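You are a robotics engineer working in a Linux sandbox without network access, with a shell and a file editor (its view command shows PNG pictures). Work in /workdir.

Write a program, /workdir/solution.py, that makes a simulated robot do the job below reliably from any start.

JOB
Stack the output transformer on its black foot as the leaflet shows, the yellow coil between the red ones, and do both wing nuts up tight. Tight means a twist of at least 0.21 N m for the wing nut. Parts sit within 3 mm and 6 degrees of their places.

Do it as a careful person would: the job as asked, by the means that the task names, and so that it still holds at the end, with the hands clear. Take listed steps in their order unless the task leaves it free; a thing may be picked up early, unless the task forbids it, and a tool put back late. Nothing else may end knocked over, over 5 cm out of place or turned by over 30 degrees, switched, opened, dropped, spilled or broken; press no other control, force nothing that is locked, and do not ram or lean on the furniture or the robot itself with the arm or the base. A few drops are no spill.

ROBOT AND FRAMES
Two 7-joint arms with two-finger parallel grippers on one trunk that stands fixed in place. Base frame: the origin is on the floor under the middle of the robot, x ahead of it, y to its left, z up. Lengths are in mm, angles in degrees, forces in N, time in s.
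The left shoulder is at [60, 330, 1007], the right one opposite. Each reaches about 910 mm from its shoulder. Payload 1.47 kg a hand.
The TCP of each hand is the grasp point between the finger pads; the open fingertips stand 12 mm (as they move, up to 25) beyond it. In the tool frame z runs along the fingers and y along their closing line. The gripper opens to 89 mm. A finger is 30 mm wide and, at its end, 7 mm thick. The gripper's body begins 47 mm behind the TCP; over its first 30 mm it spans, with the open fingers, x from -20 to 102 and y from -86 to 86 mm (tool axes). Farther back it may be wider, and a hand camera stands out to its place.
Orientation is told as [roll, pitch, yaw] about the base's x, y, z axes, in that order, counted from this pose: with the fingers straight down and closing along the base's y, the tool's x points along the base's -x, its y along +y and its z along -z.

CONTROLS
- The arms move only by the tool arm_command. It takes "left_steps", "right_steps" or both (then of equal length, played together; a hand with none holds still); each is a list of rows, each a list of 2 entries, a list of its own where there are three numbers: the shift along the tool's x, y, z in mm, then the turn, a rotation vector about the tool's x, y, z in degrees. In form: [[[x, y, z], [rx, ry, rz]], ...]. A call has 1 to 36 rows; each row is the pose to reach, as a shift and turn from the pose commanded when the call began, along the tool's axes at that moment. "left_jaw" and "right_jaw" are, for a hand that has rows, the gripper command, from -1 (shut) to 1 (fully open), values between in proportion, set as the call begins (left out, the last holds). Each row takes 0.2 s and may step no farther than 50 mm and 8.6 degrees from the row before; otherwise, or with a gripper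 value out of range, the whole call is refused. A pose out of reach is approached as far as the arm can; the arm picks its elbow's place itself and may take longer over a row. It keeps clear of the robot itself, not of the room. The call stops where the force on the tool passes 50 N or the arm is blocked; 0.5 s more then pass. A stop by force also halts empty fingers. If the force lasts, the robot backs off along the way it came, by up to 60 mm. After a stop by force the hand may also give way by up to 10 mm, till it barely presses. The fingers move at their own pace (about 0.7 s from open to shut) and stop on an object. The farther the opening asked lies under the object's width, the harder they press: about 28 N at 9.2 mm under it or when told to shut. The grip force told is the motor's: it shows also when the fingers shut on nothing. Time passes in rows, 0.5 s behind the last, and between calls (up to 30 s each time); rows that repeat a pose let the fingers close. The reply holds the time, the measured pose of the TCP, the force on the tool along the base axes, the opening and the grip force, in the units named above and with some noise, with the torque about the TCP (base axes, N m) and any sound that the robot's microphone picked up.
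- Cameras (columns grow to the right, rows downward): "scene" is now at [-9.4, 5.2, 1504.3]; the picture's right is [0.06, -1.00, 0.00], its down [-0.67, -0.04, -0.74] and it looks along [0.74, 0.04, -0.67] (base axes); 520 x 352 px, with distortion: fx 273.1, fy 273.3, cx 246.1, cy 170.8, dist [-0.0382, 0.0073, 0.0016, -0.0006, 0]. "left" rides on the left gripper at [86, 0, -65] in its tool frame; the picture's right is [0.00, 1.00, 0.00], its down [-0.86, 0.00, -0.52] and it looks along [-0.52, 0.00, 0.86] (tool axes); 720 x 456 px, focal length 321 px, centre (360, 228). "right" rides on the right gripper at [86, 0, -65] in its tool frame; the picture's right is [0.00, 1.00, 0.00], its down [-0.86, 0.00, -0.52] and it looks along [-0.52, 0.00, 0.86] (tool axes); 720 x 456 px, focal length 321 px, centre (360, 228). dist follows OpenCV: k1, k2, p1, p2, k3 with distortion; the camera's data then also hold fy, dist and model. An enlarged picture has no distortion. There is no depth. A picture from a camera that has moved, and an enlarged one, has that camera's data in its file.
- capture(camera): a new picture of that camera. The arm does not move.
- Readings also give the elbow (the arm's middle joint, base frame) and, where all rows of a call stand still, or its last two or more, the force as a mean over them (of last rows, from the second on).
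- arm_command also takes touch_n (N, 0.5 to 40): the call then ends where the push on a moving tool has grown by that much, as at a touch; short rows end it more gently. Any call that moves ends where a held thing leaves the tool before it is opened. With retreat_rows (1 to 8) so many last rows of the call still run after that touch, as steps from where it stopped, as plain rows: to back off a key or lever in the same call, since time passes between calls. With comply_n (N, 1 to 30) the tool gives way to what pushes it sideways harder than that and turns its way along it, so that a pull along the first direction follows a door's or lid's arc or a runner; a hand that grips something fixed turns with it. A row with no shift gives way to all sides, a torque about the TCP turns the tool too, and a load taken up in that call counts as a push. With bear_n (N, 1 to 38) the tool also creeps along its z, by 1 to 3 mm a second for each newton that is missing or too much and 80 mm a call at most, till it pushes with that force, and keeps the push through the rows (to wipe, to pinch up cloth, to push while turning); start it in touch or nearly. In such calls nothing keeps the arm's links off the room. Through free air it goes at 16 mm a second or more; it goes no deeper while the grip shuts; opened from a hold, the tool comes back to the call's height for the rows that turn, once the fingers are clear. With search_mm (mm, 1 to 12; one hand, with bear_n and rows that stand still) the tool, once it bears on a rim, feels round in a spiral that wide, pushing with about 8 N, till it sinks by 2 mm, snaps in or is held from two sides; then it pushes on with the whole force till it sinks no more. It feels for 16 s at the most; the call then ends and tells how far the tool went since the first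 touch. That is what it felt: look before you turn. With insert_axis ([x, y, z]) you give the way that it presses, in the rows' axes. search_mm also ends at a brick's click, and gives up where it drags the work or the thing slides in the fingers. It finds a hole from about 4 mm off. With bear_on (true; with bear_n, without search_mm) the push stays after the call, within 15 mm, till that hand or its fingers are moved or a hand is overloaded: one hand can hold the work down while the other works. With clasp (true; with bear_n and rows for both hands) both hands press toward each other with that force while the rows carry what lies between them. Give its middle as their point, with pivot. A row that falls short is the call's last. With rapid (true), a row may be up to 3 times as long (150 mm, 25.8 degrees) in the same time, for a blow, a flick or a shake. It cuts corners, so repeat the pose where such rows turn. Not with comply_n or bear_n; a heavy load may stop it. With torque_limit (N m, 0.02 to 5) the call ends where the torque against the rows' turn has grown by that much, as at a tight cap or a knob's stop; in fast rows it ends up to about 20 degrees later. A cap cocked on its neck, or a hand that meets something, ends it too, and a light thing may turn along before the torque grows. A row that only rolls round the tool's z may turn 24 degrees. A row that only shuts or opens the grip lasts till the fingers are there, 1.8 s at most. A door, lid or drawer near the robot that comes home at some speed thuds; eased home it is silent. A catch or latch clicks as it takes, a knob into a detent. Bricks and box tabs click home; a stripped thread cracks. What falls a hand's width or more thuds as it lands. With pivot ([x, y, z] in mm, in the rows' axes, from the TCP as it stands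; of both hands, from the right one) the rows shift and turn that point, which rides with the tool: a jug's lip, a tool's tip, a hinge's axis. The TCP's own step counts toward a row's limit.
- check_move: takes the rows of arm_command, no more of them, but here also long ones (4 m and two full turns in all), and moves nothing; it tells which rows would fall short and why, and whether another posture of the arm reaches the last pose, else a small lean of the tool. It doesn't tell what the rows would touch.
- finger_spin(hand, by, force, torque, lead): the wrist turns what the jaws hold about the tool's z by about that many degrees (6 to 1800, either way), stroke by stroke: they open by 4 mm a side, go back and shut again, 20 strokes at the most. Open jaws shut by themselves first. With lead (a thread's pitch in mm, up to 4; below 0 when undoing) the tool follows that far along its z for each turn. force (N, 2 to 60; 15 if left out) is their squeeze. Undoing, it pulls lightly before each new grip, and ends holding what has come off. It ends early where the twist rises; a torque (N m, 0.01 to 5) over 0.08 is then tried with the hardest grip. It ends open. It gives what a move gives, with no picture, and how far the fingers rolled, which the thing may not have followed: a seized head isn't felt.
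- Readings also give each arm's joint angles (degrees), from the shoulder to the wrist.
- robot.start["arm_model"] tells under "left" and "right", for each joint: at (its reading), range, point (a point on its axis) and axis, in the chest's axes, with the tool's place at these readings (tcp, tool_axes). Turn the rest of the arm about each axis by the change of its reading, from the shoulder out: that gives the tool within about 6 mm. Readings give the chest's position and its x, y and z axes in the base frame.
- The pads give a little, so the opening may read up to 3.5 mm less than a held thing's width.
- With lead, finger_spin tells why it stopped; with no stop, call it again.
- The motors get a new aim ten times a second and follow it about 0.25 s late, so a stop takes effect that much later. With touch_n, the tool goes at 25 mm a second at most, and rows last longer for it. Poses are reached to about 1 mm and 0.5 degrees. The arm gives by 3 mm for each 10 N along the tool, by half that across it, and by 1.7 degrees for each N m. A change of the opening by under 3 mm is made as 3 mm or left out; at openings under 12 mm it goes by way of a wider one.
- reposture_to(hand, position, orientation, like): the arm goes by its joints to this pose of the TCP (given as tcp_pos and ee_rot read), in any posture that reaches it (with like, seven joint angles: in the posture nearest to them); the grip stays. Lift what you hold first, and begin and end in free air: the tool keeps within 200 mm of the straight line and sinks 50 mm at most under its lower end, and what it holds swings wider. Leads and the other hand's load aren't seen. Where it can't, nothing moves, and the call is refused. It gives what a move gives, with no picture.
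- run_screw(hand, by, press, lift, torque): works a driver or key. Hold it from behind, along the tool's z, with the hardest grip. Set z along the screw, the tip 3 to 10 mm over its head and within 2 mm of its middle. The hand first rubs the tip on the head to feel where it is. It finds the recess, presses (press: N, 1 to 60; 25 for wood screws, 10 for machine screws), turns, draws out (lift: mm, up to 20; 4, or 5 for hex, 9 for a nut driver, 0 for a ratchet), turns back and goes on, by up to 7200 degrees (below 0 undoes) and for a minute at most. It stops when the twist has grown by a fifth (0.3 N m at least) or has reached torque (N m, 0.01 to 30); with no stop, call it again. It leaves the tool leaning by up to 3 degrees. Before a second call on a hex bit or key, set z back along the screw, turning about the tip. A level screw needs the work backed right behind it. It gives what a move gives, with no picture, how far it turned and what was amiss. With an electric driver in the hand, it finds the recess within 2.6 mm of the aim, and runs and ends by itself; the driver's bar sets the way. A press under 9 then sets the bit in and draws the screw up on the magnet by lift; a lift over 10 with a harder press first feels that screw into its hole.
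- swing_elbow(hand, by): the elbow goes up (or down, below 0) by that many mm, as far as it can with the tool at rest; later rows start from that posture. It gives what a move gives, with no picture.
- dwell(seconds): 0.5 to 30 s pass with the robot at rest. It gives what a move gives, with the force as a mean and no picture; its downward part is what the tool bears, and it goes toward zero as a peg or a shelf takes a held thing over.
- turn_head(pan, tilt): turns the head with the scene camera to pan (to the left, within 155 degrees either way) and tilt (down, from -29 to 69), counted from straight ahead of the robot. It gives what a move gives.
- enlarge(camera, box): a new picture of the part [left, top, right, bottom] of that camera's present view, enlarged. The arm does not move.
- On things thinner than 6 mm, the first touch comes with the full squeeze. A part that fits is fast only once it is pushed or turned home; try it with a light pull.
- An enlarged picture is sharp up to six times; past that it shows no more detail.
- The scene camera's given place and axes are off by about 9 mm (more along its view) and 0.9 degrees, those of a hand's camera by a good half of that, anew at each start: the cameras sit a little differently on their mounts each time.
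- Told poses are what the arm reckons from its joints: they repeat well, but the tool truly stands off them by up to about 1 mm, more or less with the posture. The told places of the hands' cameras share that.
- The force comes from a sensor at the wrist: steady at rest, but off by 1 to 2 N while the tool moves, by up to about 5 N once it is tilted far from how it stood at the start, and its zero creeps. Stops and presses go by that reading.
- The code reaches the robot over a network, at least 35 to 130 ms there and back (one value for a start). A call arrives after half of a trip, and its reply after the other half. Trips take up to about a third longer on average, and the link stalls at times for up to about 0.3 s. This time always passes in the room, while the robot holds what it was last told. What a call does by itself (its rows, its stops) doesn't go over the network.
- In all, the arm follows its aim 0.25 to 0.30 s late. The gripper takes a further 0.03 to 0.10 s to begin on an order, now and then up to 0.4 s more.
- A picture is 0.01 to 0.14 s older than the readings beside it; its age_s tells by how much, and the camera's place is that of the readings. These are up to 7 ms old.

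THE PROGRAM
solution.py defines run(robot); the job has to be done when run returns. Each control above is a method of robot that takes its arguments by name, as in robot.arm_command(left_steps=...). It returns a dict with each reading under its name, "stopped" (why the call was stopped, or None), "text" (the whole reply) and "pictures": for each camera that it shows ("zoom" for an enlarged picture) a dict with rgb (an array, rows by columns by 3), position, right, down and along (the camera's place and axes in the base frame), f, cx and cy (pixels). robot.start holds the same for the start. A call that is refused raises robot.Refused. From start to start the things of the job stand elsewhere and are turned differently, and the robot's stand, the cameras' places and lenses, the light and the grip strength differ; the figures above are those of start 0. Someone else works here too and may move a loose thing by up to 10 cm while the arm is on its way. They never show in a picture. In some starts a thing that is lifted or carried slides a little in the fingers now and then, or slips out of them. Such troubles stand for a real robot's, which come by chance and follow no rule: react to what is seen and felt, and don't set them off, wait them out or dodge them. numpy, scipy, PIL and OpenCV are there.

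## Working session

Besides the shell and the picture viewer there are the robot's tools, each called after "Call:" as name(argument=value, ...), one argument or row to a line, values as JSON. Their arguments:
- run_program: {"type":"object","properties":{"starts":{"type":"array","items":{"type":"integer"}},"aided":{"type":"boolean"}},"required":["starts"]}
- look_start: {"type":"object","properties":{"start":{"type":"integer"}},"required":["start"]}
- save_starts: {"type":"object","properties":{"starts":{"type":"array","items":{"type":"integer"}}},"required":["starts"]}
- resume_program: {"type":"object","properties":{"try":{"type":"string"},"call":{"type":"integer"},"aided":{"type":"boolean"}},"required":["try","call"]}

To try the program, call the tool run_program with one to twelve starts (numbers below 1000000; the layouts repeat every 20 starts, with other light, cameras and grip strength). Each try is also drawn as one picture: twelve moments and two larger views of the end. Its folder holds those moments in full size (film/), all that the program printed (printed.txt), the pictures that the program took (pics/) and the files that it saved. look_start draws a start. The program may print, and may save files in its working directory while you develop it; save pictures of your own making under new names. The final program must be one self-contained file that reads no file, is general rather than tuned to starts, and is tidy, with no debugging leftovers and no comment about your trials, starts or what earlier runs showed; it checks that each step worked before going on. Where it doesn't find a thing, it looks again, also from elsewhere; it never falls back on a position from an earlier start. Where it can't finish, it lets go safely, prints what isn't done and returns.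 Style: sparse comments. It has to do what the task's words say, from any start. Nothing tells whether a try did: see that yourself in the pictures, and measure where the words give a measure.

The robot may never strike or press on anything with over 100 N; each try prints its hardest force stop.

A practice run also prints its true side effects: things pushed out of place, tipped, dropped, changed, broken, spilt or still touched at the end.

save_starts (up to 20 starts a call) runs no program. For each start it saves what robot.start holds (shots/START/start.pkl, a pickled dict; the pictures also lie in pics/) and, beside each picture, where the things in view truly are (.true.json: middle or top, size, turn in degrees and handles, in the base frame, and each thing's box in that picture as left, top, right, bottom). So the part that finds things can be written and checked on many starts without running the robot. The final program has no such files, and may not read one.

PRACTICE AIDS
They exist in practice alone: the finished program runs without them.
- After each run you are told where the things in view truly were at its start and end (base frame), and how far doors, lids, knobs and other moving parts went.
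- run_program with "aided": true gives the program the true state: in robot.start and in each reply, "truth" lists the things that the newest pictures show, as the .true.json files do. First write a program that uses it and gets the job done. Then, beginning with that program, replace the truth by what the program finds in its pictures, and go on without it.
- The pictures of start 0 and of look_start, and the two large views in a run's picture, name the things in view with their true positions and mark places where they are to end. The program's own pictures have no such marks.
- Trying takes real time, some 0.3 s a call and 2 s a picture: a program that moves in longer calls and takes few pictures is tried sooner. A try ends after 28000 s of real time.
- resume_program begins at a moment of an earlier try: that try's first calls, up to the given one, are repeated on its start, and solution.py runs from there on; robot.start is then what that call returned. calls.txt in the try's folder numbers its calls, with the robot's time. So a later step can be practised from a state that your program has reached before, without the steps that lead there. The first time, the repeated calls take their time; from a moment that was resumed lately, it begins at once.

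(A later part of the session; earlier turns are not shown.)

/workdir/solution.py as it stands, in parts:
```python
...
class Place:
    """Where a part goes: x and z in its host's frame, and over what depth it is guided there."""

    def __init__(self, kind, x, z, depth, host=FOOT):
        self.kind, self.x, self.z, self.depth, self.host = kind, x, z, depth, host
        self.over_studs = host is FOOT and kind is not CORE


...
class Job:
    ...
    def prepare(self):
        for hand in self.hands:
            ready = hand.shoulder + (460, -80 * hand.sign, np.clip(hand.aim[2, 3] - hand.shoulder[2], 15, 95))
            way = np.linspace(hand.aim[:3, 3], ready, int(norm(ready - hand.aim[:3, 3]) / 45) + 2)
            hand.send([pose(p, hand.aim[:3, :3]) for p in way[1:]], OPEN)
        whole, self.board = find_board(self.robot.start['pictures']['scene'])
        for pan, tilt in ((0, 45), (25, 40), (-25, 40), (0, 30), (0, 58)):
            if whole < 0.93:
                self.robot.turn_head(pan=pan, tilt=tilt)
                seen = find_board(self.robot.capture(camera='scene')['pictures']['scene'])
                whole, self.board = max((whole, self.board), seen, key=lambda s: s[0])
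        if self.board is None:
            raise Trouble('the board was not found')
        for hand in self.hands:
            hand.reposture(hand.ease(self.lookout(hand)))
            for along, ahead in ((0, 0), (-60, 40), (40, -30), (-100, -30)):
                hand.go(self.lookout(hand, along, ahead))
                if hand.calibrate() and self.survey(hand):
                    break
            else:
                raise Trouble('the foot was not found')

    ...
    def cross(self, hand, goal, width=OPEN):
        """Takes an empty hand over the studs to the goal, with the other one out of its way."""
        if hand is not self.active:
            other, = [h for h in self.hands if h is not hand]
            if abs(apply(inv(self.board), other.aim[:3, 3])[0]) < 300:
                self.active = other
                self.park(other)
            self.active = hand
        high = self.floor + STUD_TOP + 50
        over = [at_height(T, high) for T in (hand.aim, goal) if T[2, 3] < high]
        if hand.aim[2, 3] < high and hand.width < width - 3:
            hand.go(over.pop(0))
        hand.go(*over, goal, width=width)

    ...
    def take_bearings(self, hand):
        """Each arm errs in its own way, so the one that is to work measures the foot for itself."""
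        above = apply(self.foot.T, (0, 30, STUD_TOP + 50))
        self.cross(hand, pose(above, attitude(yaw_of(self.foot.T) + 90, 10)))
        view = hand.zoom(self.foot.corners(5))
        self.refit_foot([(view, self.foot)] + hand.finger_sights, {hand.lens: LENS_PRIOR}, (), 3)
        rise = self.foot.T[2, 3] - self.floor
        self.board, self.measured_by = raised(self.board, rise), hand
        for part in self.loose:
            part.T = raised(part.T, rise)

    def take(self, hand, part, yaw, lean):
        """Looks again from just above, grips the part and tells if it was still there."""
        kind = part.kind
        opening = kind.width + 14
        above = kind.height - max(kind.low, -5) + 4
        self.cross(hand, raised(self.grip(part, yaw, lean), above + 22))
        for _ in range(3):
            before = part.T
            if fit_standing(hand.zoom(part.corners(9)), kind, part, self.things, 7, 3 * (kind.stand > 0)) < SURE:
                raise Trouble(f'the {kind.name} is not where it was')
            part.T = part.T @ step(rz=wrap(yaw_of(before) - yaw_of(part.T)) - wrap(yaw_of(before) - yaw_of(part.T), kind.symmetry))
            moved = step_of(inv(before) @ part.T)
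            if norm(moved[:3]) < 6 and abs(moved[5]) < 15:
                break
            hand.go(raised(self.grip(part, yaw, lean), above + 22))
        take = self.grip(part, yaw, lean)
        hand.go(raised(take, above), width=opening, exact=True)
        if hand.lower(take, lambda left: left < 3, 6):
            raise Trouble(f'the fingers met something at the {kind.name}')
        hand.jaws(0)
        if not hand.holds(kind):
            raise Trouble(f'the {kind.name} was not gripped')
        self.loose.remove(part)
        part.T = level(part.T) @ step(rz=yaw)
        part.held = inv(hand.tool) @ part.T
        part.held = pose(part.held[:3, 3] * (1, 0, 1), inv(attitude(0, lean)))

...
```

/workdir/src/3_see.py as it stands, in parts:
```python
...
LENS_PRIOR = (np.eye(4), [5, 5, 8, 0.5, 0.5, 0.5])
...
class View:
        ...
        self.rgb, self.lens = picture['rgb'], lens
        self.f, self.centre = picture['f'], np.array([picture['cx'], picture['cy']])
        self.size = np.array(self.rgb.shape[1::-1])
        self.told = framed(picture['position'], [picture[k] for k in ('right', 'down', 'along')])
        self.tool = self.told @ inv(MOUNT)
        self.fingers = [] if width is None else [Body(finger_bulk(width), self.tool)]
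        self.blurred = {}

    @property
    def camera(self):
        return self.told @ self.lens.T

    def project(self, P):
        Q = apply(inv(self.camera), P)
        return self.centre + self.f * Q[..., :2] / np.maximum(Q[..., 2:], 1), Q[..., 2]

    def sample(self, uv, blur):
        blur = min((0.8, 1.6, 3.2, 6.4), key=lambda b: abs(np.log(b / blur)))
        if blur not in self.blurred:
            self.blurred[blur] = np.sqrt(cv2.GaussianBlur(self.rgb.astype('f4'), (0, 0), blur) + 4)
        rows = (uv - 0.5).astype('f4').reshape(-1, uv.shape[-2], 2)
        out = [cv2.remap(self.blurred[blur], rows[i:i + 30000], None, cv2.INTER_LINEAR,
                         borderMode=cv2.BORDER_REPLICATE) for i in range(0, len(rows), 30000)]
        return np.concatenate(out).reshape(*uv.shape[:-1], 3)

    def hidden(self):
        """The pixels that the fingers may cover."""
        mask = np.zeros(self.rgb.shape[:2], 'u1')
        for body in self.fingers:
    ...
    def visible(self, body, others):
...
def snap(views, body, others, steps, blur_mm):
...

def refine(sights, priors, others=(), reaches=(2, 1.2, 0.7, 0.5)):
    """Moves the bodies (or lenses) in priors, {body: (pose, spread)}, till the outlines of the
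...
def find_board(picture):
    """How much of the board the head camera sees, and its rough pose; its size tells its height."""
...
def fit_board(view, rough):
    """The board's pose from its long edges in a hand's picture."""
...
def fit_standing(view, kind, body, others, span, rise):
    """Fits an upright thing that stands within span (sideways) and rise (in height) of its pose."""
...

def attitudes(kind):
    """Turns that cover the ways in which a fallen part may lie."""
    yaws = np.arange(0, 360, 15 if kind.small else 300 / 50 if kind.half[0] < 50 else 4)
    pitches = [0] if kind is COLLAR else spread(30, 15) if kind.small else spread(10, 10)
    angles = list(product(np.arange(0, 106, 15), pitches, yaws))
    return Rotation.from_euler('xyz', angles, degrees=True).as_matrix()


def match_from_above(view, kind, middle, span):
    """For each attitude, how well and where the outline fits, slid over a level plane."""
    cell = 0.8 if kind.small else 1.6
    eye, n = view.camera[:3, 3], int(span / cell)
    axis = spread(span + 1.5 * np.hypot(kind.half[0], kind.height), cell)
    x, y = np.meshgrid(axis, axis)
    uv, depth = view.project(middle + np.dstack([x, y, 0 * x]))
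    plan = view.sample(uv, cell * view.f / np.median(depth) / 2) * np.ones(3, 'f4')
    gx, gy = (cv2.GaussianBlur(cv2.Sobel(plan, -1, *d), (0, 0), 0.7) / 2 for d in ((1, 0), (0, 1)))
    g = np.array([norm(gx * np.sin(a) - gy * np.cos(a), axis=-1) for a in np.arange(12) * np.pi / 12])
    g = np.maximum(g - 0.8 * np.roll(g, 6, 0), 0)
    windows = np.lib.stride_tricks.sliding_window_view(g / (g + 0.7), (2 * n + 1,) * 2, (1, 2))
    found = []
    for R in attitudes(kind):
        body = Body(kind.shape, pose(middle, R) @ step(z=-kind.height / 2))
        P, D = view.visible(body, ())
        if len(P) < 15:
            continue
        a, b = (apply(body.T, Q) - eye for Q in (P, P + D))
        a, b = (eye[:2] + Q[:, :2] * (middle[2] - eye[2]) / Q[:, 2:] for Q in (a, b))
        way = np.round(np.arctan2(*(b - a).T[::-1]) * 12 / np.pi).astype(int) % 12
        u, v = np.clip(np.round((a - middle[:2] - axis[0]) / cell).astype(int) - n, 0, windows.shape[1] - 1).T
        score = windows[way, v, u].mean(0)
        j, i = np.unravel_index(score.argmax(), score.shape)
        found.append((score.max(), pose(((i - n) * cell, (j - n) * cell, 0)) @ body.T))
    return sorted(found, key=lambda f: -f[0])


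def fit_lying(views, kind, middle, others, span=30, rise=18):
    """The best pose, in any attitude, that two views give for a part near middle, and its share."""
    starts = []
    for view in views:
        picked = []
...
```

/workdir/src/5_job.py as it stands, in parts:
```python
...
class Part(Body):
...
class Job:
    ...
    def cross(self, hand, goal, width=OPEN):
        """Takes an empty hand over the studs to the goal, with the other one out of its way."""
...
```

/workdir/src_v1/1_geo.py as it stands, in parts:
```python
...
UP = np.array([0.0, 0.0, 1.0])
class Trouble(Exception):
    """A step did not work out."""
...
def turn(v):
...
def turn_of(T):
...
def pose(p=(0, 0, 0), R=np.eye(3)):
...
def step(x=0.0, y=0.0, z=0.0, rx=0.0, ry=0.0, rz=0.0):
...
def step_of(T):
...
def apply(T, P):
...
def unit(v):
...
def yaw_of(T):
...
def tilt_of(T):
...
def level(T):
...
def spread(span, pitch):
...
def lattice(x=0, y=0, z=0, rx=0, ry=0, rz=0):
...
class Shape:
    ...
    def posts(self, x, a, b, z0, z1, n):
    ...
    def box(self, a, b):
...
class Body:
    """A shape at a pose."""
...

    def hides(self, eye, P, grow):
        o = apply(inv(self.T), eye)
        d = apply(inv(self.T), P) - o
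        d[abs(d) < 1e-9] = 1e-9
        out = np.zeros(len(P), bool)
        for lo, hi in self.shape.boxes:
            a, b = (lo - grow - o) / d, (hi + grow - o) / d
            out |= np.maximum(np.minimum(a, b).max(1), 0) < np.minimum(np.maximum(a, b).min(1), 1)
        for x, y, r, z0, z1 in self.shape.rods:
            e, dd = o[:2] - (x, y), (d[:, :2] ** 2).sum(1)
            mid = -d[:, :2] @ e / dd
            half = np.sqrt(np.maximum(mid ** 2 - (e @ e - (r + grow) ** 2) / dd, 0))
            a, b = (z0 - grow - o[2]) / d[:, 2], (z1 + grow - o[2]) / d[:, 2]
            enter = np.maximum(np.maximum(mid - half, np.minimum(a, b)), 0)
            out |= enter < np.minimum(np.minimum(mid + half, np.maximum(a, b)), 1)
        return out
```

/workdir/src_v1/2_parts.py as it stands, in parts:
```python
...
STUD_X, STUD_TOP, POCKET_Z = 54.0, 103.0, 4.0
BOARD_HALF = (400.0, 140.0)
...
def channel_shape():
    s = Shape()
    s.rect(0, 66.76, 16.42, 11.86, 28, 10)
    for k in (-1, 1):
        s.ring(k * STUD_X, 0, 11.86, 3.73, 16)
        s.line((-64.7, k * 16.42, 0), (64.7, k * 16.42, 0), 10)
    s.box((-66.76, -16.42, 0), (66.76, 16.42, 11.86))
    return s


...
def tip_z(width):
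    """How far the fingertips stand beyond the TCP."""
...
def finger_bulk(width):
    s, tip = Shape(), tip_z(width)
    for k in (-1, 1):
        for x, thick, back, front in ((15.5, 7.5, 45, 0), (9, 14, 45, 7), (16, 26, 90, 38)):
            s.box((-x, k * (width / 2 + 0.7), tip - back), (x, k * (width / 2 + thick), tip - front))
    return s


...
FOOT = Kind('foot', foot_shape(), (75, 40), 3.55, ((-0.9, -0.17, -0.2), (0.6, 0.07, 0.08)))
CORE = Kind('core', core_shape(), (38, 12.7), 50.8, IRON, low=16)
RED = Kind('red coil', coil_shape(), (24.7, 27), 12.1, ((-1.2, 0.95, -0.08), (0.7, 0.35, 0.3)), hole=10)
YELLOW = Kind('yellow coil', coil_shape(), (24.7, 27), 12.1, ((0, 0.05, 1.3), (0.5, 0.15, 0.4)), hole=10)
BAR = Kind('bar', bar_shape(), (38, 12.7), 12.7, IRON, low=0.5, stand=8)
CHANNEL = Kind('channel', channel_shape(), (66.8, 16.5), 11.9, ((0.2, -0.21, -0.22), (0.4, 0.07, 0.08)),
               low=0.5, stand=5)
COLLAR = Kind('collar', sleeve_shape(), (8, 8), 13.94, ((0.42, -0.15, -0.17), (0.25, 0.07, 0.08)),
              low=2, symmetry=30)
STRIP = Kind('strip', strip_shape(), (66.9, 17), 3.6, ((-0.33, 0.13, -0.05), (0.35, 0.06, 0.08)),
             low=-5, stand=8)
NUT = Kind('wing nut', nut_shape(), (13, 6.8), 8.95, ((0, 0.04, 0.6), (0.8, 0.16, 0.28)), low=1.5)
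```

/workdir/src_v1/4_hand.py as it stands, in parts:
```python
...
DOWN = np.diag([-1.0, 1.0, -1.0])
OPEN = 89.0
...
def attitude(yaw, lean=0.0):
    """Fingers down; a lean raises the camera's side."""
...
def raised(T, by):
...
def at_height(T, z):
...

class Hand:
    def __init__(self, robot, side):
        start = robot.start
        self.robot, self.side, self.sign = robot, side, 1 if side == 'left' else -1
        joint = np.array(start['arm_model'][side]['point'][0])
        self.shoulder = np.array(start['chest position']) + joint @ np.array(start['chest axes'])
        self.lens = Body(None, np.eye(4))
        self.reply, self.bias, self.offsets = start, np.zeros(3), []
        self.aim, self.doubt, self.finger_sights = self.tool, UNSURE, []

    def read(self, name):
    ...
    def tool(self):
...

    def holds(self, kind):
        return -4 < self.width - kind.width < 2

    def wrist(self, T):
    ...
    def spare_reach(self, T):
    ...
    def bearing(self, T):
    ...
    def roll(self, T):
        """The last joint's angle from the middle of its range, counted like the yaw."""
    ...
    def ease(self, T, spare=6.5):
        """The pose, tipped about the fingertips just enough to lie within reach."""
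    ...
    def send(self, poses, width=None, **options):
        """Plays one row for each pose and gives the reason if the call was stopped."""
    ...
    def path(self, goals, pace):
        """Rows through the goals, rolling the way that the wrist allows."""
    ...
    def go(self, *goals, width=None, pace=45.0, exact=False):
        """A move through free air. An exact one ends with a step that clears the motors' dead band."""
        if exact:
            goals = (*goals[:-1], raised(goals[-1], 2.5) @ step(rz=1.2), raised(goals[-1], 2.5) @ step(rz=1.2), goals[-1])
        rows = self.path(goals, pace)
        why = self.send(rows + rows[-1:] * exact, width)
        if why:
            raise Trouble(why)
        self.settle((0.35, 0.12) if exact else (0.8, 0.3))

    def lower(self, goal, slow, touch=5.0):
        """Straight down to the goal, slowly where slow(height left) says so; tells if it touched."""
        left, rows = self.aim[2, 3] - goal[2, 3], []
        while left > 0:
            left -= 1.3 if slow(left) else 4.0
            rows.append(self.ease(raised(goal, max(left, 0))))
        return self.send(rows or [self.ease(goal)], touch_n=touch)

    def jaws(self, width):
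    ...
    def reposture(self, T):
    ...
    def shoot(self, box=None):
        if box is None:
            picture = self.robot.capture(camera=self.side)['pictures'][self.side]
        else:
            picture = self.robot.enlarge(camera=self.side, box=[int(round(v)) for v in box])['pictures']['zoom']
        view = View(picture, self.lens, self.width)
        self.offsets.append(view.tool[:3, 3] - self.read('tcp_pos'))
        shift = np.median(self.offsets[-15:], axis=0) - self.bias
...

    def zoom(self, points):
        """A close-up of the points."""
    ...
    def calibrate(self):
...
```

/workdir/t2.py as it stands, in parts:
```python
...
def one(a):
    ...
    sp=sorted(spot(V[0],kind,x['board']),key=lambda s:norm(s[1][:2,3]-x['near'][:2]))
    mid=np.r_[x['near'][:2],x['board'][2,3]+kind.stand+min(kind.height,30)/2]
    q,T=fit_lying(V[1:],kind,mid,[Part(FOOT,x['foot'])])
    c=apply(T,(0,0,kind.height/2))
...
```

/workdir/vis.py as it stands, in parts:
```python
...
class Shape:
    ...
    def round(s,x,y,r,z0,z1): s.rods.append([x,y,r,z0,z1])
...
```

```bash
cd /workdir && python3 - <<'E'
def sub(f,a,b):
    s=open(f).read(); assert s.count(a)==1,(f,a,s.count(a)); open(f,'w').write(s.replace(a,b))
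f='src/1_geo.py'
sub(f,'''    def hides(self, eye, P, grow):''','''    @property
    def points(self):
        return apply(self.T, self.shape.marks[:, :3])

    @property
    def bottom(self):
        return (np.array(self.shape.boxes) * self.T[2, :3]).min(1).sum(1).min() + self.T[2, 3]

    def contains(self, P, grow):
        Q, boxes = apply(inv(self.T), P)[:, None], np.array(self.shape.boxes)
        return ((Q > boxes[:, 0] - grow) & (Q < boxes[:, 1] + grow)).all(2).any()

    def hides(self, eye, P, grow):''')
f='src/2_parts.py'
sub(f,'''    s.box((-66.76, -16.42, 0), (66.76, 16.42, 11.86))''','''    s.posts(0, 66.76, 16.42, 1, 11, 3)
    s.box((-66.76, -16.42, 0), (66.76, 16.42, 11.86))''')
sub(f,'''        for x, thick, back, front in ((15.5, 7.5, 45, 0), (9, 14, 45, 7), (16, 26, 90, 38)):
            s.box((-x, k * (width / 2 + 0.7), tip - back), (x, k * (width / 2 + thick), tip - front))
    return s
''','''        for x, thick, back, front in ((12.5, 7.5, 9, 0), (15.5, 7.5, 45, 3), (9, 14, 45, 7), (16, 26, 90, 38)):
            s.box((-x, k * (width / 2 + 0.7), tip - back), (x, k * (width / 2 + thick), tip - front))
    return s


def gripper_bulk(width):
    """The fingers and, with room to spare, the knuckles, the camera and the wrist."""
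    s, side = finger_bulk(width), 69 + width / 4
    s.box((-24, -side, -130), (29, side, tip_z(width) - 57))
    s.box((29, -50, -130), (107, 50, -55))
    s.box((-58, -58, -330), (58, 58, -73))
    return s
''')
sub(f,"((-0.33, 0.13, -0.05), (0.35, 0.06, 0.08))","((-0.55, 0.18, 0.02), (0.45, 0.09, 0.11))")
f='src/3_see.py'
s=open(f).read()
i=s.index('def attitudes(kind)'); 
s=s[:i]+'''def attitudes(kind):
    """Turns that cover the ways in which a fallen part may lie."""
    yaws = np.arange(0, 360, 15 if kind.small else 6 if kind.half[0] < 50 else 4)
    pitches = [0] if kind is COLLAR else spread(30, 15) if kind.small else spread(10, 10)
    angles = list(product(np.arange(0, 106, 15), pitches, yaws))
    return Rotation.from_euler('xyz', angles, degrees=True).as_matrix()


def apart(kind, A, B):
    """How far the middles and the axes of a part at two poses lie from each other."""
    a, b = (apply(T, (0, 0, kind.height / 2)) for T in (A, B))
    lengthwise = norm(np.cross(A[:3, 0], B[:3, 0])) * kind.half[0] * (kind is not COLLAR)
    return max(norm(a - b), lengthwise, norm(A[:3, 2] - B[:3, 2]) * max(kind.half[1], 12))


def guesses(view, kind, middle, span, most=12):
    """The distinct poses that fit best when the outline, in each attitude, slides over a level plane."""
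    cell = 0.8 if kind.small else 1.6
    eye, n = view.camera[:3, 3], int(span / cell)
    axis = spread(span + 1.5 * np.hypot(kind.half[0], kind.height), cell)
    x, y = np.meshgrid(axis, axis)
    uv, depth = view.project(middle + np.dstack([x, y, 0 * x]))
    plan = view.sample(uv, cell * view.f / np.median(depth) / 2)
    gx, gy = (cv2.GaussianBlur(cv2.Sobel(plan, -1, *d), (0, 0), 0.7) / 2 for d in ((1, 0), (0, 1)))
    g = np.array([norm(gx * np.sin(a) - gy * np.cos(a), axis=-1) for a in np.arange(12) * np.pi / 12])
    g = np.maximum(g - 0.8 * np.roll(g, 6, 0), 0)
    windows = np.lib.stride_tricks.sliding_window_view(g / (g + 0.7), (2 * n + 1,) * 2, (1, 2))
    found, picked = [], []
    for R in attitudes(kind):
        body = Body(kind.shape, pose(middle, R) @ step(z=-kind.height / 2))
        P, D = view.visible(body, ())
        if len(P) < 15:
            continue
        a, b = (apply(body.T, Q) - eye for Q in (P, P + D))
        a, b = (eye[:2] + Q[:, :2] * (middle[2] - eye[2]) / Q[:, 2:] for Q in (a, b))
        way = np.round(np.arctan2(*(b - a).T[::-1]) * 12 / np.pi).astype(int) % 12
        u, v = np.clip(np.round((a - middle[:2] - axis[0]) / cell).astype(int) - n, 0, windows.shape[1] - 1).T
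        score = windows[way, v, u].mean(0)
        j, i = np.unravel_index(score.argmax(), score.shape)
        found.append((score.max() * len(P) ** 0.25, step((i - n) * cell, (j - n) * cell) @ body.T))
    for _, T in sorted(found, key=lambda f: -f[0]):
        if len(picked) < most and all(apart(kind, T, S) > 4 * cell for S in picked):
            picked.append(T)
    return picked


def fit_lying(views, kind, middle, others, span=30, rise=21):
    """Shares and poses, in any attitude, that several views give for a part near middle."""
    found = []
    for view in views:
        for T in guesses(view, kind, middle, span):
            body = Body(kind.shape, T)
            ray = inv(T)[:3, :3] @ (T[:3, 3] - view.camera[:3, 3])
            along = np.array([step(*ray * z / (T[2, :3] @ ray)) for z in spread(rise, 1.5)])
            snap(views, body, others, along, 1.0 if kind.small else 1.8)
            prior = {body: (body.T, [5, 5, 5, 15, 15, 0.01 if kind is COLLAR else 15])}
            share = refine([(v, body) for v in views], prior, others, (3, 2.5, 2, 1.5, 1, 0.7, 0.5))
            found.append((share, body.T))
    return sorted(found, key=lambda f: -f[0])


'''
open(f,'w').write(s)
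sub('t2.py',"q,T=fit_lying(V[1:],kind,mid,[Part(FOOT,x['foot'])])","""F=fit_lying(V[1:],kind,mid,[Part(FOOT,x['foot'])]); F=[f for f in F if Part(kind,f[1]).points[:,2].min()>x['board'][2,3]-(9 if d[-1]=='3' else 3)]; q,T=F[0]
    alt=[f for f in F if apart(kind,f[1],T)>4]; sp.append((alt[0][0],alt[0][1]) if alt else (0,T)); sp=sp[:1]+sp[-1:]""")
sub('t2.py',"mid=np.r_[x['near'][:2],x['board'][2,3]+kind.stand+min(kind.height,30)/2]","mid=np.r_[x['near'][:2],x['board'][2,3]+kind.stand/2+min(kind.height,36)/2]")
E
OMP_NUM_THREADS=1 python3 t2.py 021 "cor cha str bar col"
```

```text
10 0 core        q0.83 [758. 168. 781.] tilt 0 yaw -90 low 755.8 spot [('0.69', 1), ('0.50', 35)] 4s
10 4 bar         q0.95 [658. 166. 770.] tilt 0 yaw -113 low 764.0 spot [('0.98', 0), ('0.56', 4)] 3s
10 5 channel     q0.95 [ 722. -260.  770.] tilt 27 yaw 103 low 756.5 spot [('0.87', 1), ('0.51', 1)] 4s
10 6 collar      q0.98 [ 622. -228.  764.] tilt 0 yaw 30 low 756.8 spot [('0.72', 0), ('0.45', 10)] 2s
10 7 collar      q0.99 [ 646. -275.  764.] tilt 90 yaw -18 low 755.9 spot [('0.90', 1), ('0.66', 7)] 1s
10 8 strip       q0.75 [ 774. -251.  769.] tilt 3 yaw 82 low 762.9 spot [('0.40', 11), ('0.31', 1)] 6s
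3 0 core        q0.65 [755. 175. 789.] tilt 15 yaw 103 low 758.1 spot [('0.70', 5), ('0.44', 4)] 4s
3 4 bar         q0.60 [654. 175. 772.] tilt 2 yaw 71 low 764.8 spot [('0.94', 1), ('0.57', 3)] 3s
3 5 channel     q0.58 [ 730. -261.  763.] tilt 12 yaw 82 low 752.4 spot [('0.93', 3), ('0.49', 4)] 4s
3 6 collar      q0.65 [ 646. -221.  757.] tilt 1 yaw -90 low 749.6 spot [('0.73', 3), ('0.50', 5)] 1s
3 7 collar      q0.67 [ 643. -290.  761.] tilt 23 yaw 135 low 751.2 spot [('0.72', 2), ('0.58', 6)] 1s
3 8 strip       q0.68 [ 775. -270.  761.] tilt 0 yaw 74 low 758.1 spot [('0.61', 2), ('0.39', 1)] 6s
9 0 core        q0.80 [735. 174. 777.] tilt 90 yaw 114 low 764.2 spot [('0.56', 20), ('0.39', 16)] 4s
9 3 bar         q0.77 [643. 164. 771.] tilt 0 yaw -85 low 764.6 spot [('0.97', 0), ('0.58', 4)] 3s
9 4 channel     q0.84 [ 712. -263.  768.] tilt 0 yaw -83 low 762.1 spot [('0.95', 1), ('0.46', 4)] 4s
9 5 collar      q0.97 [ 617. -288.  765.] tilt 89 yaw -91 low 756.9 spot [('0.93', 1), ('0.55', 5)] 1s
9 6 collar      q0.94 [ 660. -233.  764.] tilt 90 yaw -99 low 756.4 spot [('0.96', 1), ('0.61', 5)] 1s
9 7 strip       q0.61 [ 789. -258.  767.] tilt 3 yaw 102 low 764.1 spot [('0.53', 2), ('0.37', 1)] 6s
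```

```bash
cd /workdir && python3 - <<'E'
def sub(f,a,b):
    s=open(f).read(); assert s.count(a)==1,(f,a,s.count(a)); open(f,'w').write(s.replace(a,b))
f='src/4_hand.py'
sub(f,'''class Hand:
''','''def backed(T, by):
    """Raised as steeply as the plane of the pads allows."""
    y = T[:3, 1]
    return pose(by * unit(UP - y[2] * y)) @ T


class Hand:
''')
sub(f,'''    def holds(self, kind):
        return -4 < self.width - kind.width < 2
''','''    def holds(self, across):
        return -4.5 < self.width - across < 2.5
''')
sub(f,'''            goals = (*goals[:-1], raised(goals[-1], 2.5) @ step(rz=1.2), raised(goals[-1], 2.5) @ step(rz=1.2), goals[-1])
        rows = self.path(goals, pace)
        why = self.send(rows + rows[-1:] * exact, width)''','''            before = backed(goals[-1], 2.5) @ step(rz=1.2)
            goals = (*goals[:-1], before, before, goals[-1])
        rows = self.path(goals, pace)
        why = self.send(rows + rows[-1:], width)''')
sub(f,'''    def lower(self, goal, slow, touch=5.0):
        """Straight down to the goal, slowly where slow(height left) says so; tells if it touched."""
        left, rows = self.aim[2, 3] - goal[2, 3], []
        while left > 0:
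            left -= 1.3 if slow(left) else 4.0
            rows.append(self.ease(raised(goal, max(left, 0))))
''','''    def lower(self, goal, slow, touch=5.0, way=raised):
        """Down to the goal, slowly where slow(distance left) says so; tells if it touched."""
        left, rows = norm((self.aim - goal)[:3, 3]), []
        while left > 0:
            left -= 1.3 if slow(left) else 4.0
            rows.append(self.ease(way(goal, max(left, 0))))
''')
E
cat > src/5_job.py <<'E'
# ---------------------------------------------------------------- the job

class Part(Body):
    """While in a hand, held is its pose in the tool's frame and across its width between the pads."""

    def __init__(self, kind, T, share=0.0):
        super().__init__(kind.shape, T)
        self.kind, self.share = kind, share
        self.held = self.across = self.place = None

    @property
    def middle(self):
        return apply(self.T, (0, 0, self.kind.height / 2))

    def corners(self, margin):
        P = self.shape.marks[:, :3]
        return apply(self.T, list(product(*zip(P.min(0) - margin, P.max(0) + margin))))


class Place:
    """Where a part goes: x and z in its host's frame, and over what depth it is guided there."""

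    def __init__(self, kind, x, z, depth=None, host=FOOT):
        self.kind, self.x, self.z, self.host = kind, x, z, host
        self.over_studs = depth is None
        self.depth = STUD_TOP - z if self.over_studs else depth


BAR_Z = POCKET_Z + CORE.height
CHANNEL_Z = BAR_Z + BAR.height + 2.5 - CHANNEL.height
COLLAR_Z = CHANNEL_Z + CHANNEL.height
STRIP_Z = COLLAR_Z + COLLAR.height
NUT_Z = STRIP_Z + STRIP.height + 0.2
THREAD_Z = STUD_TOP - 9.0
PITCH, WINGS_FREE, TIGHT = 1.0, 40.0, 0.36
LEAFLET = [
    Place(CORE, 0, POCKET_Z, 10.7 - POCKET_Z),
    *[Place(kind, 0, 12.7 + 12.1 * i, 38.1 - 12.1 * i, CORE) for i, kind in enumerate((RED, YELLOW, RED))],
    Place(BAR, 0, BAR_Z, 0),
    Place(CHANNEL, 0, CHANNEL_Z),
    *[Place(COLLAR, x, COLLAR_Z) for x in (STUD_X, -STUD_X)],
    Place(STRIP, 0, STRIP_Z),
    *[Place(NUT, x, THREAD_Z) for x in (STUD_X, -STUD_X)],
]
LOOSE = (CORE, RED, YELLOW, BAR, CHANNEL, COLLAR, STRIP, NUT)
SURE = 0.55
LANE = 112.0


class Bench:
    """What is known of the board and the things on it, and how the hands look for more."""

    def __init__(self, robot):
        self.robot = robot
        self.hands = [Hand(robot, side) for side in ('left', 'right')]
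        self.board = self.active = self.measured_by = None
        self.stack, self.loose, self.rests = [], [], []

    @property
    def foot(self):
        return self.stack[0]

    @property
    def floor(self):
        return self.board[2, 3]

    @property
    def things(self):
        return self.stack + self.loose

    def host(self, place):
        return next(p for p in self.stack if p.kind is place.host)

    def seat(self, place):
        return self.host(place).T @ step(place.x, 0, place.z)

    def ground(self, point):
        """The height of what lies under a point: the board, or the table round it."""
        return self.floor - BOARD_THICK * (abs(apply(inv(self.board), point)[:2]) > BOARD_HALF).any()

    # ---- getting about

    def nearest(self, point):
        return min(self.hands, key=lambda hand: norm(hand.shoulder - point))

    def lookout(self, hand, along=0.0, ahead=0.0):
        T = self.board @ step(hand.sign * (200 + along), 25 - ahead, 240)
        return pose(T[:3, 3], attitude(yaw_of(self.board) + 90, 22))

    def overhead(self, hand, point, roll, height):
        T = step(*point[:2], max(self.floor + STUD_TOP + 35, point[2] + height))
        return pose(T[:3, 3], attitude(hand.bearing(T) + 180 + roll))

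    def park(self, hand):
        T = self.board @ step(hand.sign * 320, 120, 230)
        self.cross(hand, pose(T[:3, 3], attitude(hand.bearing(T) + 180 + hand.roll(hand.aim) / 2)))

    def cross(self, hand, goal, width=OPEN):
        """Takes an empty hand over the studs to the goal, with the other one out of its way."""
        if hand is not self.active:
            other, = [h for h in self.hands if h is not hand]
            if abs(apply(inv(self.board), other.aim[:3, 3])[0]) < 300:
                self.active = other
                self.park(other)
            self.active = hand
        high = self.floor + STUD_TOP + 50
        over = [at_height(T, high) for T in (hand.aim, goal) if T[2, 3] < high]
        if hand.aim[2, 3] < high and hand.width < width - 3:
            hand.go(over.pop(0))
        hand.go(*over, goal, width=width)

    # ---- the first look round

    def prepare(self):
        for hand in self.hands:
            ready = hand.shoulder + (460, -80 * hand.sign, np.clip(hand.aim[2, 3] - hand.shoulder[2], 15, 95))
            way = np.linspace(hand.aim[:3, 3], ready, int(norm(ready - hand.aim[:3, 3]) / 45) + 2)
            hand.send([pose(p, hand.aim[:3, :3]) for p in way[1:]], OPEN)
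        whole, self.board = find_board(self.robot.start['pictures']['scene'])
        for pan, tilt in ((0, 45), (25, 40), (-25, 40), (0, 30), (0, 58)):
            if whole < 0.93:
                self.robot.turn_head(pan=pan, tilt=tilt)
                seen = find_board(self.robot.capture(camera='scene')['pictures']['scene'])
                whole, self.board = max((whole, self.board), seen, key=lambda s: s[0])
        if self.board is None:
            raise Trouble('the board was not found')
        for hand in self.hands:
            hand.reposture(hand.ease(self.lookout(hand)))
            self.survey(hand)

    def survey(self, hand):
        for along, ahead in ((0, 0), (-60, 40), (40, -30), (-100, -30), (-20, 80)):
            hand.go(self.lookout(hand, along, ahead))
            if hand.finger_sights or hand.calibrate():
                view = hand.shoot()
                if self.stack or self.find_foot(hand, view):
                    for kind in LOOSE:
                        self.gather(view, kind)
                    return
        raise Trouble('the foot was not found')

    def find_foot(self, hand, view):
        board = fit_board(view, self.board)
        for _, T in [] if board is None else spot(view, FOOT, board, 2):
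            foot = Part(FOOT, T)
            fit_standing(view, FOOT, foot, (), 12, 3)
            if fit_standing(hand.zoom(foot.corners(5)), FOOT, foot, (), 6, 6) > 0.45:
                foot.T = facing(foot.T, yaw_of(board), 180)
                self.stack, self.board = [foot], at_height(board, foot.T[2, 3])
                return True
        return False

    def gather(self, view, kind):
        """Notes the upright loose parts of a kind that a picture shows."""
        for likeness, T in spot(view, kind, self.board):
            part = Part(kind, T)
            share = fit_standing(view, kind, part, self.stack, 5 if kind.small else 12, 3 * (kind.stand > 0))
            part.share = share + likeness / 2
            rivals = self.rivals(part)
            on_foot = (abs(apply(inv(self.foot.T), part.middle)[:2]) < FOOT.half).all()
            core_top = kind is BAR and any(p.kind is CORE for p in rivals)
            if share > SURE and not on_foot and not core_top and all(p.share < part.share for p in rivals):
                self.note(part)

    def rivals(self, part):
        return [p for p in self.loose
                if norm((p.middle - part.middle)[:2]) < 0.8 * (min(p.kind.half) + min(part.kind.half))]

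    def note(self, part):
        rivals = self.rivals(part)
        self.loose = [p for p in self.loose if p not in rivals] + [part]
        self.rests.append(part.points)

    # ---- measuring the foot

    def refit_foot(self, sights, sd, priors, others=()):
        foot, before = self.foot, self.foot.T
        share = refine(sights, {foot: (level(before), sd), **priors}, self.stack + list(others))
        for part in self.stack[1:]:
            part.T = foot.T @ inv(before) @ part.T
        return share

    def measure_stack(self, view, others=()):
        return self.refit_foot([(view, self.foot)], [0.5, 0.5, 0.25, 0.01, 0.01, 0.5], {}, others)

    def feel_board(self, hand):
        T = self.foot.T @ step(0, 122, 22 + tip_z(16))
        self.cross(hand, pose(T[:3, 3], attitude(yaw_of(T) + 90)), 16)
        touched = hand.lower(raised(hand.aim, -32), lambda left: left < 19)
        height = hand.tool[2, 3] - tip_z(hand.width) - 0.5
        hand.go(raised(hand.aim, 20))
        return height if touched and height < self.floor + 9 else self.floor

    def take_bearings(self, hand):
        """Each arm errs in its own way, so the one that is to work measures the foot for itself."""
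        if hand is self.measured_by:
            return
        foot, views = Part(FOOT, at_height(self.foot.T, self.feel_board(hand))), []
        for y, height, yaw, lean in ((60, 110, 90, 15), (20, 50, 90 + 50 * hand.sign, 0)):
            self.cross(hand, pose(apply(foot.T, (0, y, STUD_TOP + height)), attitude(yaw_of(foot.T) + yaw, lean)))
            views.append(hand.zoom(foot.corners(10)))
        snap(views, foot, self.stack[1:], lattice(spread(8, 1), spread(8, 1), rz=spread(1, 1)), 1.0)
        for part in self.stack[::-1]:
            part.T = foot.T @ inv(self.foot.T) @ part.T
        sights = [(view, self.foot) for view in views]
        self.refit_foot(sights + hand.finger_sights, [2, 2, 0.7, 0.01, 0.01, 2], {hand.lens: LENS_PRIOR})
        if self.refit_foot(sights, [0.1, 0.1, 0.1, 0.01, 0.01, 0.1], {}) < 0.25:
            if len(self.stack) == 1:
                self.cross(hand, self.lookout(hand))
                self.find_foot(hand, hand.shoot())
            raise Trouble('the foot is not where it was')
        rise = self.foot.T[2, 3] - self.floor
        self.board, self.measured_by = raised(self.board, rise), hand
        for part in self.loose:
            part.T = raised(part.T, rise)

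    # ---- looking for a part

    def inspect(self, kind, point):
        """Looks from three sides; gives the part that lies near the point in any attitude, if one does."""
        hand, views = self.nearest(point), []
        self.take_bearings(hand)
        box = point + np.array(list(product((-1, 1), repeat=3))) * (22 + 0.7 * kind.half[0]) * (1, 1, 0.3)
        for roll in (-75, 0, 75)[::1 if hand.roll(hand.aim) < 0 else -1]:
            self.cross(hand, self.overhead(hand, point, roll, 75))
            views.append(hand.zoom(box))
        for share, T in fit_lying(views, kind, point, self.stack):
            if kind.height < 15 and kind not in (CHANNEL, STRIP, NUT) and T[2, 2] < 0:
                T = T @ step(z=kind.height, rx=180)
            part = Part(kind, T, share + 1)
            stacked = any(p.kind is kind and norm(p.middle - part.middle) < 6 for p in self.stack)
            if share > 0.5 and not stacked and part.points[:, 2].min() > self.ground(part.middle) - 4:
                self.note(part)
                return part
        return None

    def search(self, kind, stations, near):
        """Inspects what has the kind's colour, the likeliest first, from one station after another."""
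        seen = [p.middle for p in self.things if p.kind is kind and (p in self.loose or kind.small)]
        for hand, station in stations:
            self.cross(hand, station)
            options = []
            for likeness, T in spot(hand.shoot(), kind, self.board):
                point = np.r_[T[:2, 3], self.floor + kind.stand / 2 + min(kind.height, 36) / 2]
                explained = any(norm((p.middle - point)[:2]) < 0.6 * p.kind.half[0] + 8 for p in self.things)
                options.append((norm((point - near)[:2]) / 400 + 0.4 * explained - likeness, point))
            for _, point in sorted(options, key=lambda o: o[0])[:3]:
                if all(norm((point - p)[:2]) > 12 for p in seen):
                    seen.append(point)
                    part = self.inspect(kind, point)
                    if part:
                        return part
        return None

    def find(self, place, near):
        """A part for the place: the one last seen near a point, else a known one, else any."""
        kind, part = place.kind, None
        if near is not None:
            seat = apply(self.seat(place), (0, 0, kind.height / 2))
            if norm((near - seat)[:2]) < 45:
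                for point in seat, seat + UP * place.depth, np.r_[self.foot.T[:2, 3], seat[2]]:
                    part = part or self.inspect(kind, point)
            hand = self.nearest(near)
            part = part or self.search(kind, [(hand, self.overhead(hand, near, 0, 150))], near)
        part = part or max((p for p in self.loose if p.kind is kind), key=lambda p: p.share, default=None)
        near = self.foot.middle if near is None else near
        hands = sorted(self.hands, key=lambda hand: hand is not self.nearest(near))
        shifts = (0, 0), (90, -70), (-90, 70), (90, 70), (-160, -70)
        return part or self.search(kind, [(h, self.lookout(h, *s)) for s in shifts for h in hands], near)


E
cat > src/6_job.py <<'E'
class Job(Bench):
    def __init__(self, robot):
        super().__init__(robot)
        self.in_hand = self.last_seen = None
        self.placed = 0

    # ---- gripping

    def obstacles(self, part):
        """Points on the stack, and on the other loose parts."""
        others = [p.points for p in self.loose if p is not part and p not in self.rivals(part)]
        return np.vstack([p.points for p in self.stack]), np.vstack(others + [np.zeros(3)])

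    def grip(self, part, yaw, lean):
        """The tool's pose for taking an upright part, turned by yaw from the part's own frame."""
        kind, T = part.kind, level(part.T)
        low = max(kind.low, min(self.floor - T[2, 3], 0) + 1.2) + 12 * np.sin(np.radians(abs(lean)))
        middle = (max(low, 0) + kind.height) / 2
        R = attitude(yaw, lean)
        return T @ pose(middle * UP - R[:, 2] * (tip_z(kind.width) - (middle - low) / -R[2, 2]), R)

    def plan(self, part, place):
        """The hand, grip and turn at the seat that serve with the least lean, if any do."""
        kind, options = part.kind, []
        turns = range(0, 360, kind.symmetry), range(0, 360, 30 if kind.small else 180)
        for hand, yaw, seat_yaw in product(self.hands, *turns):
            for lean in range(0, 22):
                take = self.grip(part, yaw, lean)
                put = self.seat(place) @ step(rz=seat_yaw - yaw) @ inv(level(part.T)) @ take
                if hand.spare_reach(raised(put, place.depth + 10)) >= 8:
                    tipped = norm(turn_of(inv(take) @ hand.ease(raised(take, 8))))
                    rolls = abs(hand.roll(take)), abs(hand.roll(put))
                    if tipped < 3.5 and max(rolls) < 160:
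                        options.append((lean + tipped + sum(rolls) / 100, take, hand, yaw, lean, seat_yaw))
                    break
        stack, loose = self.obstacles(part)
        for _, take, *plan in sorted(options, key=lambda o: o[0]):
            low, above = Body(gripper_bulk(kind.width + 14), take), Body(gripper_bulk(OPEN), raised(take, 30))
            if not (low.contains(stack, 3) or above.contains(stack, 3) or low.contains(loose, 0)):
                return plan
        return None

    def pinch(self, hand, part, take, across, room, overlap):
        """Comes down round a part and shuts; a touch on the way may leave the grip shallower."""
        hand.go(backed(take, overlap + 5), width=min(across + room, OPEN), exact=True)
        if hand.lower(take, lambda left: left < 5, 6, backed):
            if norm((hand.tool - take)[:3, 3]) > max(overlap - 3, 2):
                return False
            hand.go(backed(hand.aim, 0.8 + tip_z(across) - tip_z(hand.width)))
        hand.jaws(0)
        if not hand.holds(across):
            return False
        self.loose.remove(part)
        self.in_hand, part.across, part.held = part, across, inv(hand.tool) @ part.T
        part.held[1, 3] -= apply(inv(hand.tool), part.middle)[1]
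        return True

    def take(self, hand, part, yaw, lean):
        """Looks again from just above and tells if it then got hold of the part."""
        kind = part.kind
        overlap = kind.height - max(kind.low, -5)
        self.cross(hand, raised(self.grip(part, yaw, lean), overlap + 26))
        for _ in range(3):
            before = part.T
            share = fit_standing(hand.zoom(part.corners(9)), kind, part, self.things, 7, 3 * (kind.stand > 0))
            if share < (0.5 if part.share > 1.5 else 0.65):
                raise Trouble(f'the {kind.name} is not where it was')
            part.T = facing(part.T, yaw_of(before), kind.symmetry)
            moved = step_of(inv(before) @ part.T)
            if norm(moved[:3]) < 6 and abs(moved[5]) < 15:
                break
            hand.go(raised(self.grip(part, yaw, lean), overlap + 26))
        if not self.pinch(hand, part, self.grip(part, yaw, lean), kind.width, 14, overlap):
            return False
        part.held = pose(part.held[:3, 3], inv(attitude(0, lean)))
        return True

    # ---- setting a part up that can't be taken as it lies

    def any_grips(self, part):
        """Cost, tool's pose, width and overlap of the grips that fit a part as it lies."""
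        P, (stack, loose) = part.shape.marks[:, :3], self.obstacles(part)
        ground = min(self.ground(part.middle), part.points[:, 2].min() + 1)
        shifts = (0, 6, -6) if part.kind.small else (0, 10, -10, 25, -25)
        for axis, sign in product(range(3), (1, -1)):
            across, y = np.ptp(P[:, axis]), sign * part.T[:3, axis]
            if across > OPEN - 8 or abs(y[2]) > 0.75:
                continue
            faces = P[abs(P[:, axis] - P[:, axis].min() - across / 2) > across / 2 - 0.7]
            middle, z = apply(part.T, (faces.min(0) + faces.max(0)) / 2), unit(y[2] * y - UP)
            shut, wide = gripper_bulk(across), gripper_bulk(across + 9)
            for lean, shift in product(range(-45, 66, 5), shifts):
                T = pose(middle, np.c_[np.cross(y, z), y, z] @ turn([0, lean, 0]))
                Q = apply(inv(T) @ part.T, faces) - (shift, 0, 0)
                if Q[:, 0].min() > -2 + 8 * part.kind.small or Q[:, 0].max() < 2 - 8 * part.kind.small:
                    continue
                for depth in (9, 6, 4, 2, 0, -2):
                    overlap = depth + np.ptp(Q[:, 2]) / (2 + abs(lean) / 30)
                    take = T @ step(shift, 0, depth - tip_z(across))
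                    hull = Body(wide, take)
                    if overlap > 3 and min(hull.bottom, Body(shut, take).bottom) > ground + 0.6:
                        if not hull.contains(stack, 2):
                            cost = 40 * hull.contains(loose, 0.5) - 3 * min(overlap, 10) + 0.3 * abs(shift)
                            reach = np.ptp(apply(inv(backed(take, 0)), part.points) @ [0, 0, 1])
                            yield cost + 0.3 * tilt_of(take @ pose(R=DOWN)), take, across, overlap
                            if not hull.contains(loose, 0.5):
                                break

    def free_spot(self, part):
        """A place on the board near the part and the robot, clear of all things and their rests."""
        taken = apply(inv(self.board), np.vstack(self.rests + [p.points for p in self.things]))[:, :2]
        studs = apply(inv(self.board) @ self.foot.T, [(-STUD_X, 0, 0), (STUD_X, 0, 0)])[:, :2]
        half = np.array([part.kind.half[0], max(min(part.kind.half[0], 38), 28)])
        here = apply(inv(self.board), part.middle)[:2]

        def worth(p):
            room = min((abs(taken - p) - half).max(1).min(), norm(studs - p, axis=1).min() - 125, 28)
            return room - 0.04 * norm(p - here) + 0.06 * p[1]

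        spots = product(*[spread(size - 10, 10) for size in BOARD_HALF - half])
        return apply(self.board, (*max(map(np.array, spots), key=worth), 0))

    def puts(self, part, held, across, spot):
        """Cost and tool's pose of the ways to set a held part down: upright, nearly so, or as it lay."""
        kind, up = part.kind, part.T[2, :3]
        tilt, hull = tilt_of(part.T), gripper_bulk(across + 7)
        axis = unit(np.cross(UP, up) + 1e-9)
        steady = 0.7 * np.degrees(np.arctan2(min(kind.half), kind.height / 2))
        for left in [*np.arange(0, min(tilt, steady) + 1e-6, steady / 4), *[tilt] * int(tilt > steady)]:
            body = Part(kind, pose(R=turn(-left * axis)))
            body.T = step(*spot - body.middle * (1, 1, 0) - UP * body.points[:, 2].min()) @ body.T
            drop = max(spot[2] + 1.5 - Body(hull, body.T @ inv(held)).bottom, 0)
            for yaw in range(0, 360, 90 if kind.half[0] < 50 else 180):
                T = pose(spot) @ step(z=drop, rz=yaw_of(self.board) + yaw) @ inv(pose(spot)) @ body.T
                put = T @ inv(held)
                lean = tilt_of(put @ pose(R=DOWN))
                cost = 0.4 * left if left <= steady else 200 + 60 * T[0, 2]
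                if lean < 66 and drop < 16:
                    yield cost + 2.5 * drop + 0.3 * lean + 3 * (yaw % 180 > 0), put

    def put_down(self, hand, part, put):
        ends = apply(inv(self.foot.T), [hand.aim[:3, 3], put[:3, 3]])
        by_studs = (abs(np.linspace(*ends, 20)[:, :2]) < (STUD_X + LANE, LANE)).all(1).any()
        high = max(self.floor + (STUD_TOP + 65 if by_studs else 75), hand.aim[2, 3] + 15)
        hand.go(backed(hand.aim, 6), pace=3)
        hand.go(at_height(hand.aim, high), at_height(put, high), raised(put, 16), pace=25)
        hand.lower(raised(put, -4), lambda left: left < 9, 4)
        self.last_seen, self.in_hand = apply(hand.tool, (0, 0, 20)), None
        hand.jaws(part.across + 7)
        hand.go(backed(hand.aim, 45), pace=15)

    def serves(self, hand, *poses):
        return all(hand.spare_reach(raised(T, 5)) > 7 and abs(hand.roll(T)) < 150 for T in poses)

    def rearrange(self, part, attempt):
        """Takes a part in whatever way it allows and stands it on a free spot."""
        hand = self.nearest(part.middle)
        self.take_bearings(hand)
        if part.kind is COLLAR:
            part.T = part.T @ step(rz=np.degrees(np.arctan2(part.T[2, 1], part.T[2, 0])))
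        spot, options = self.free_spot(part), []
        for cost, take, across, overlap in self.any_grips(part):
            if self.serves(hand, take):
                for more, put in self.puts(part, inv(take) @ part.T, across, spot):
                    if self.serves(hand, put):
                        rolls = abs(hand.roll(take)) + abs(hand.roll(put))
                        options.append((cost + more + rolls / 30, take, put, across, overlap))
        if not options:
            raise Trouble(f'the {part.kind.name} lies where it cannot be gripped')
        _, take, put, across, overlap = sorted(options, key=lambda o: o[0])[min(3 * attempt, len(options) - 1)]
        rise = np.ptp(part.points[:, 2]) + 8
        self.cross(hand, backed(take, rise + 25), min(across + 9, OPEN))
        if not self.pinch(hand, part, take, across, 9, overlap, rise):
            raise Trouble(f'the {part.kind.name} was not gripped')
        self.put_down(hand, part, put @ inv(take) @ hand.tool)

E
```

```text
(no output)
```

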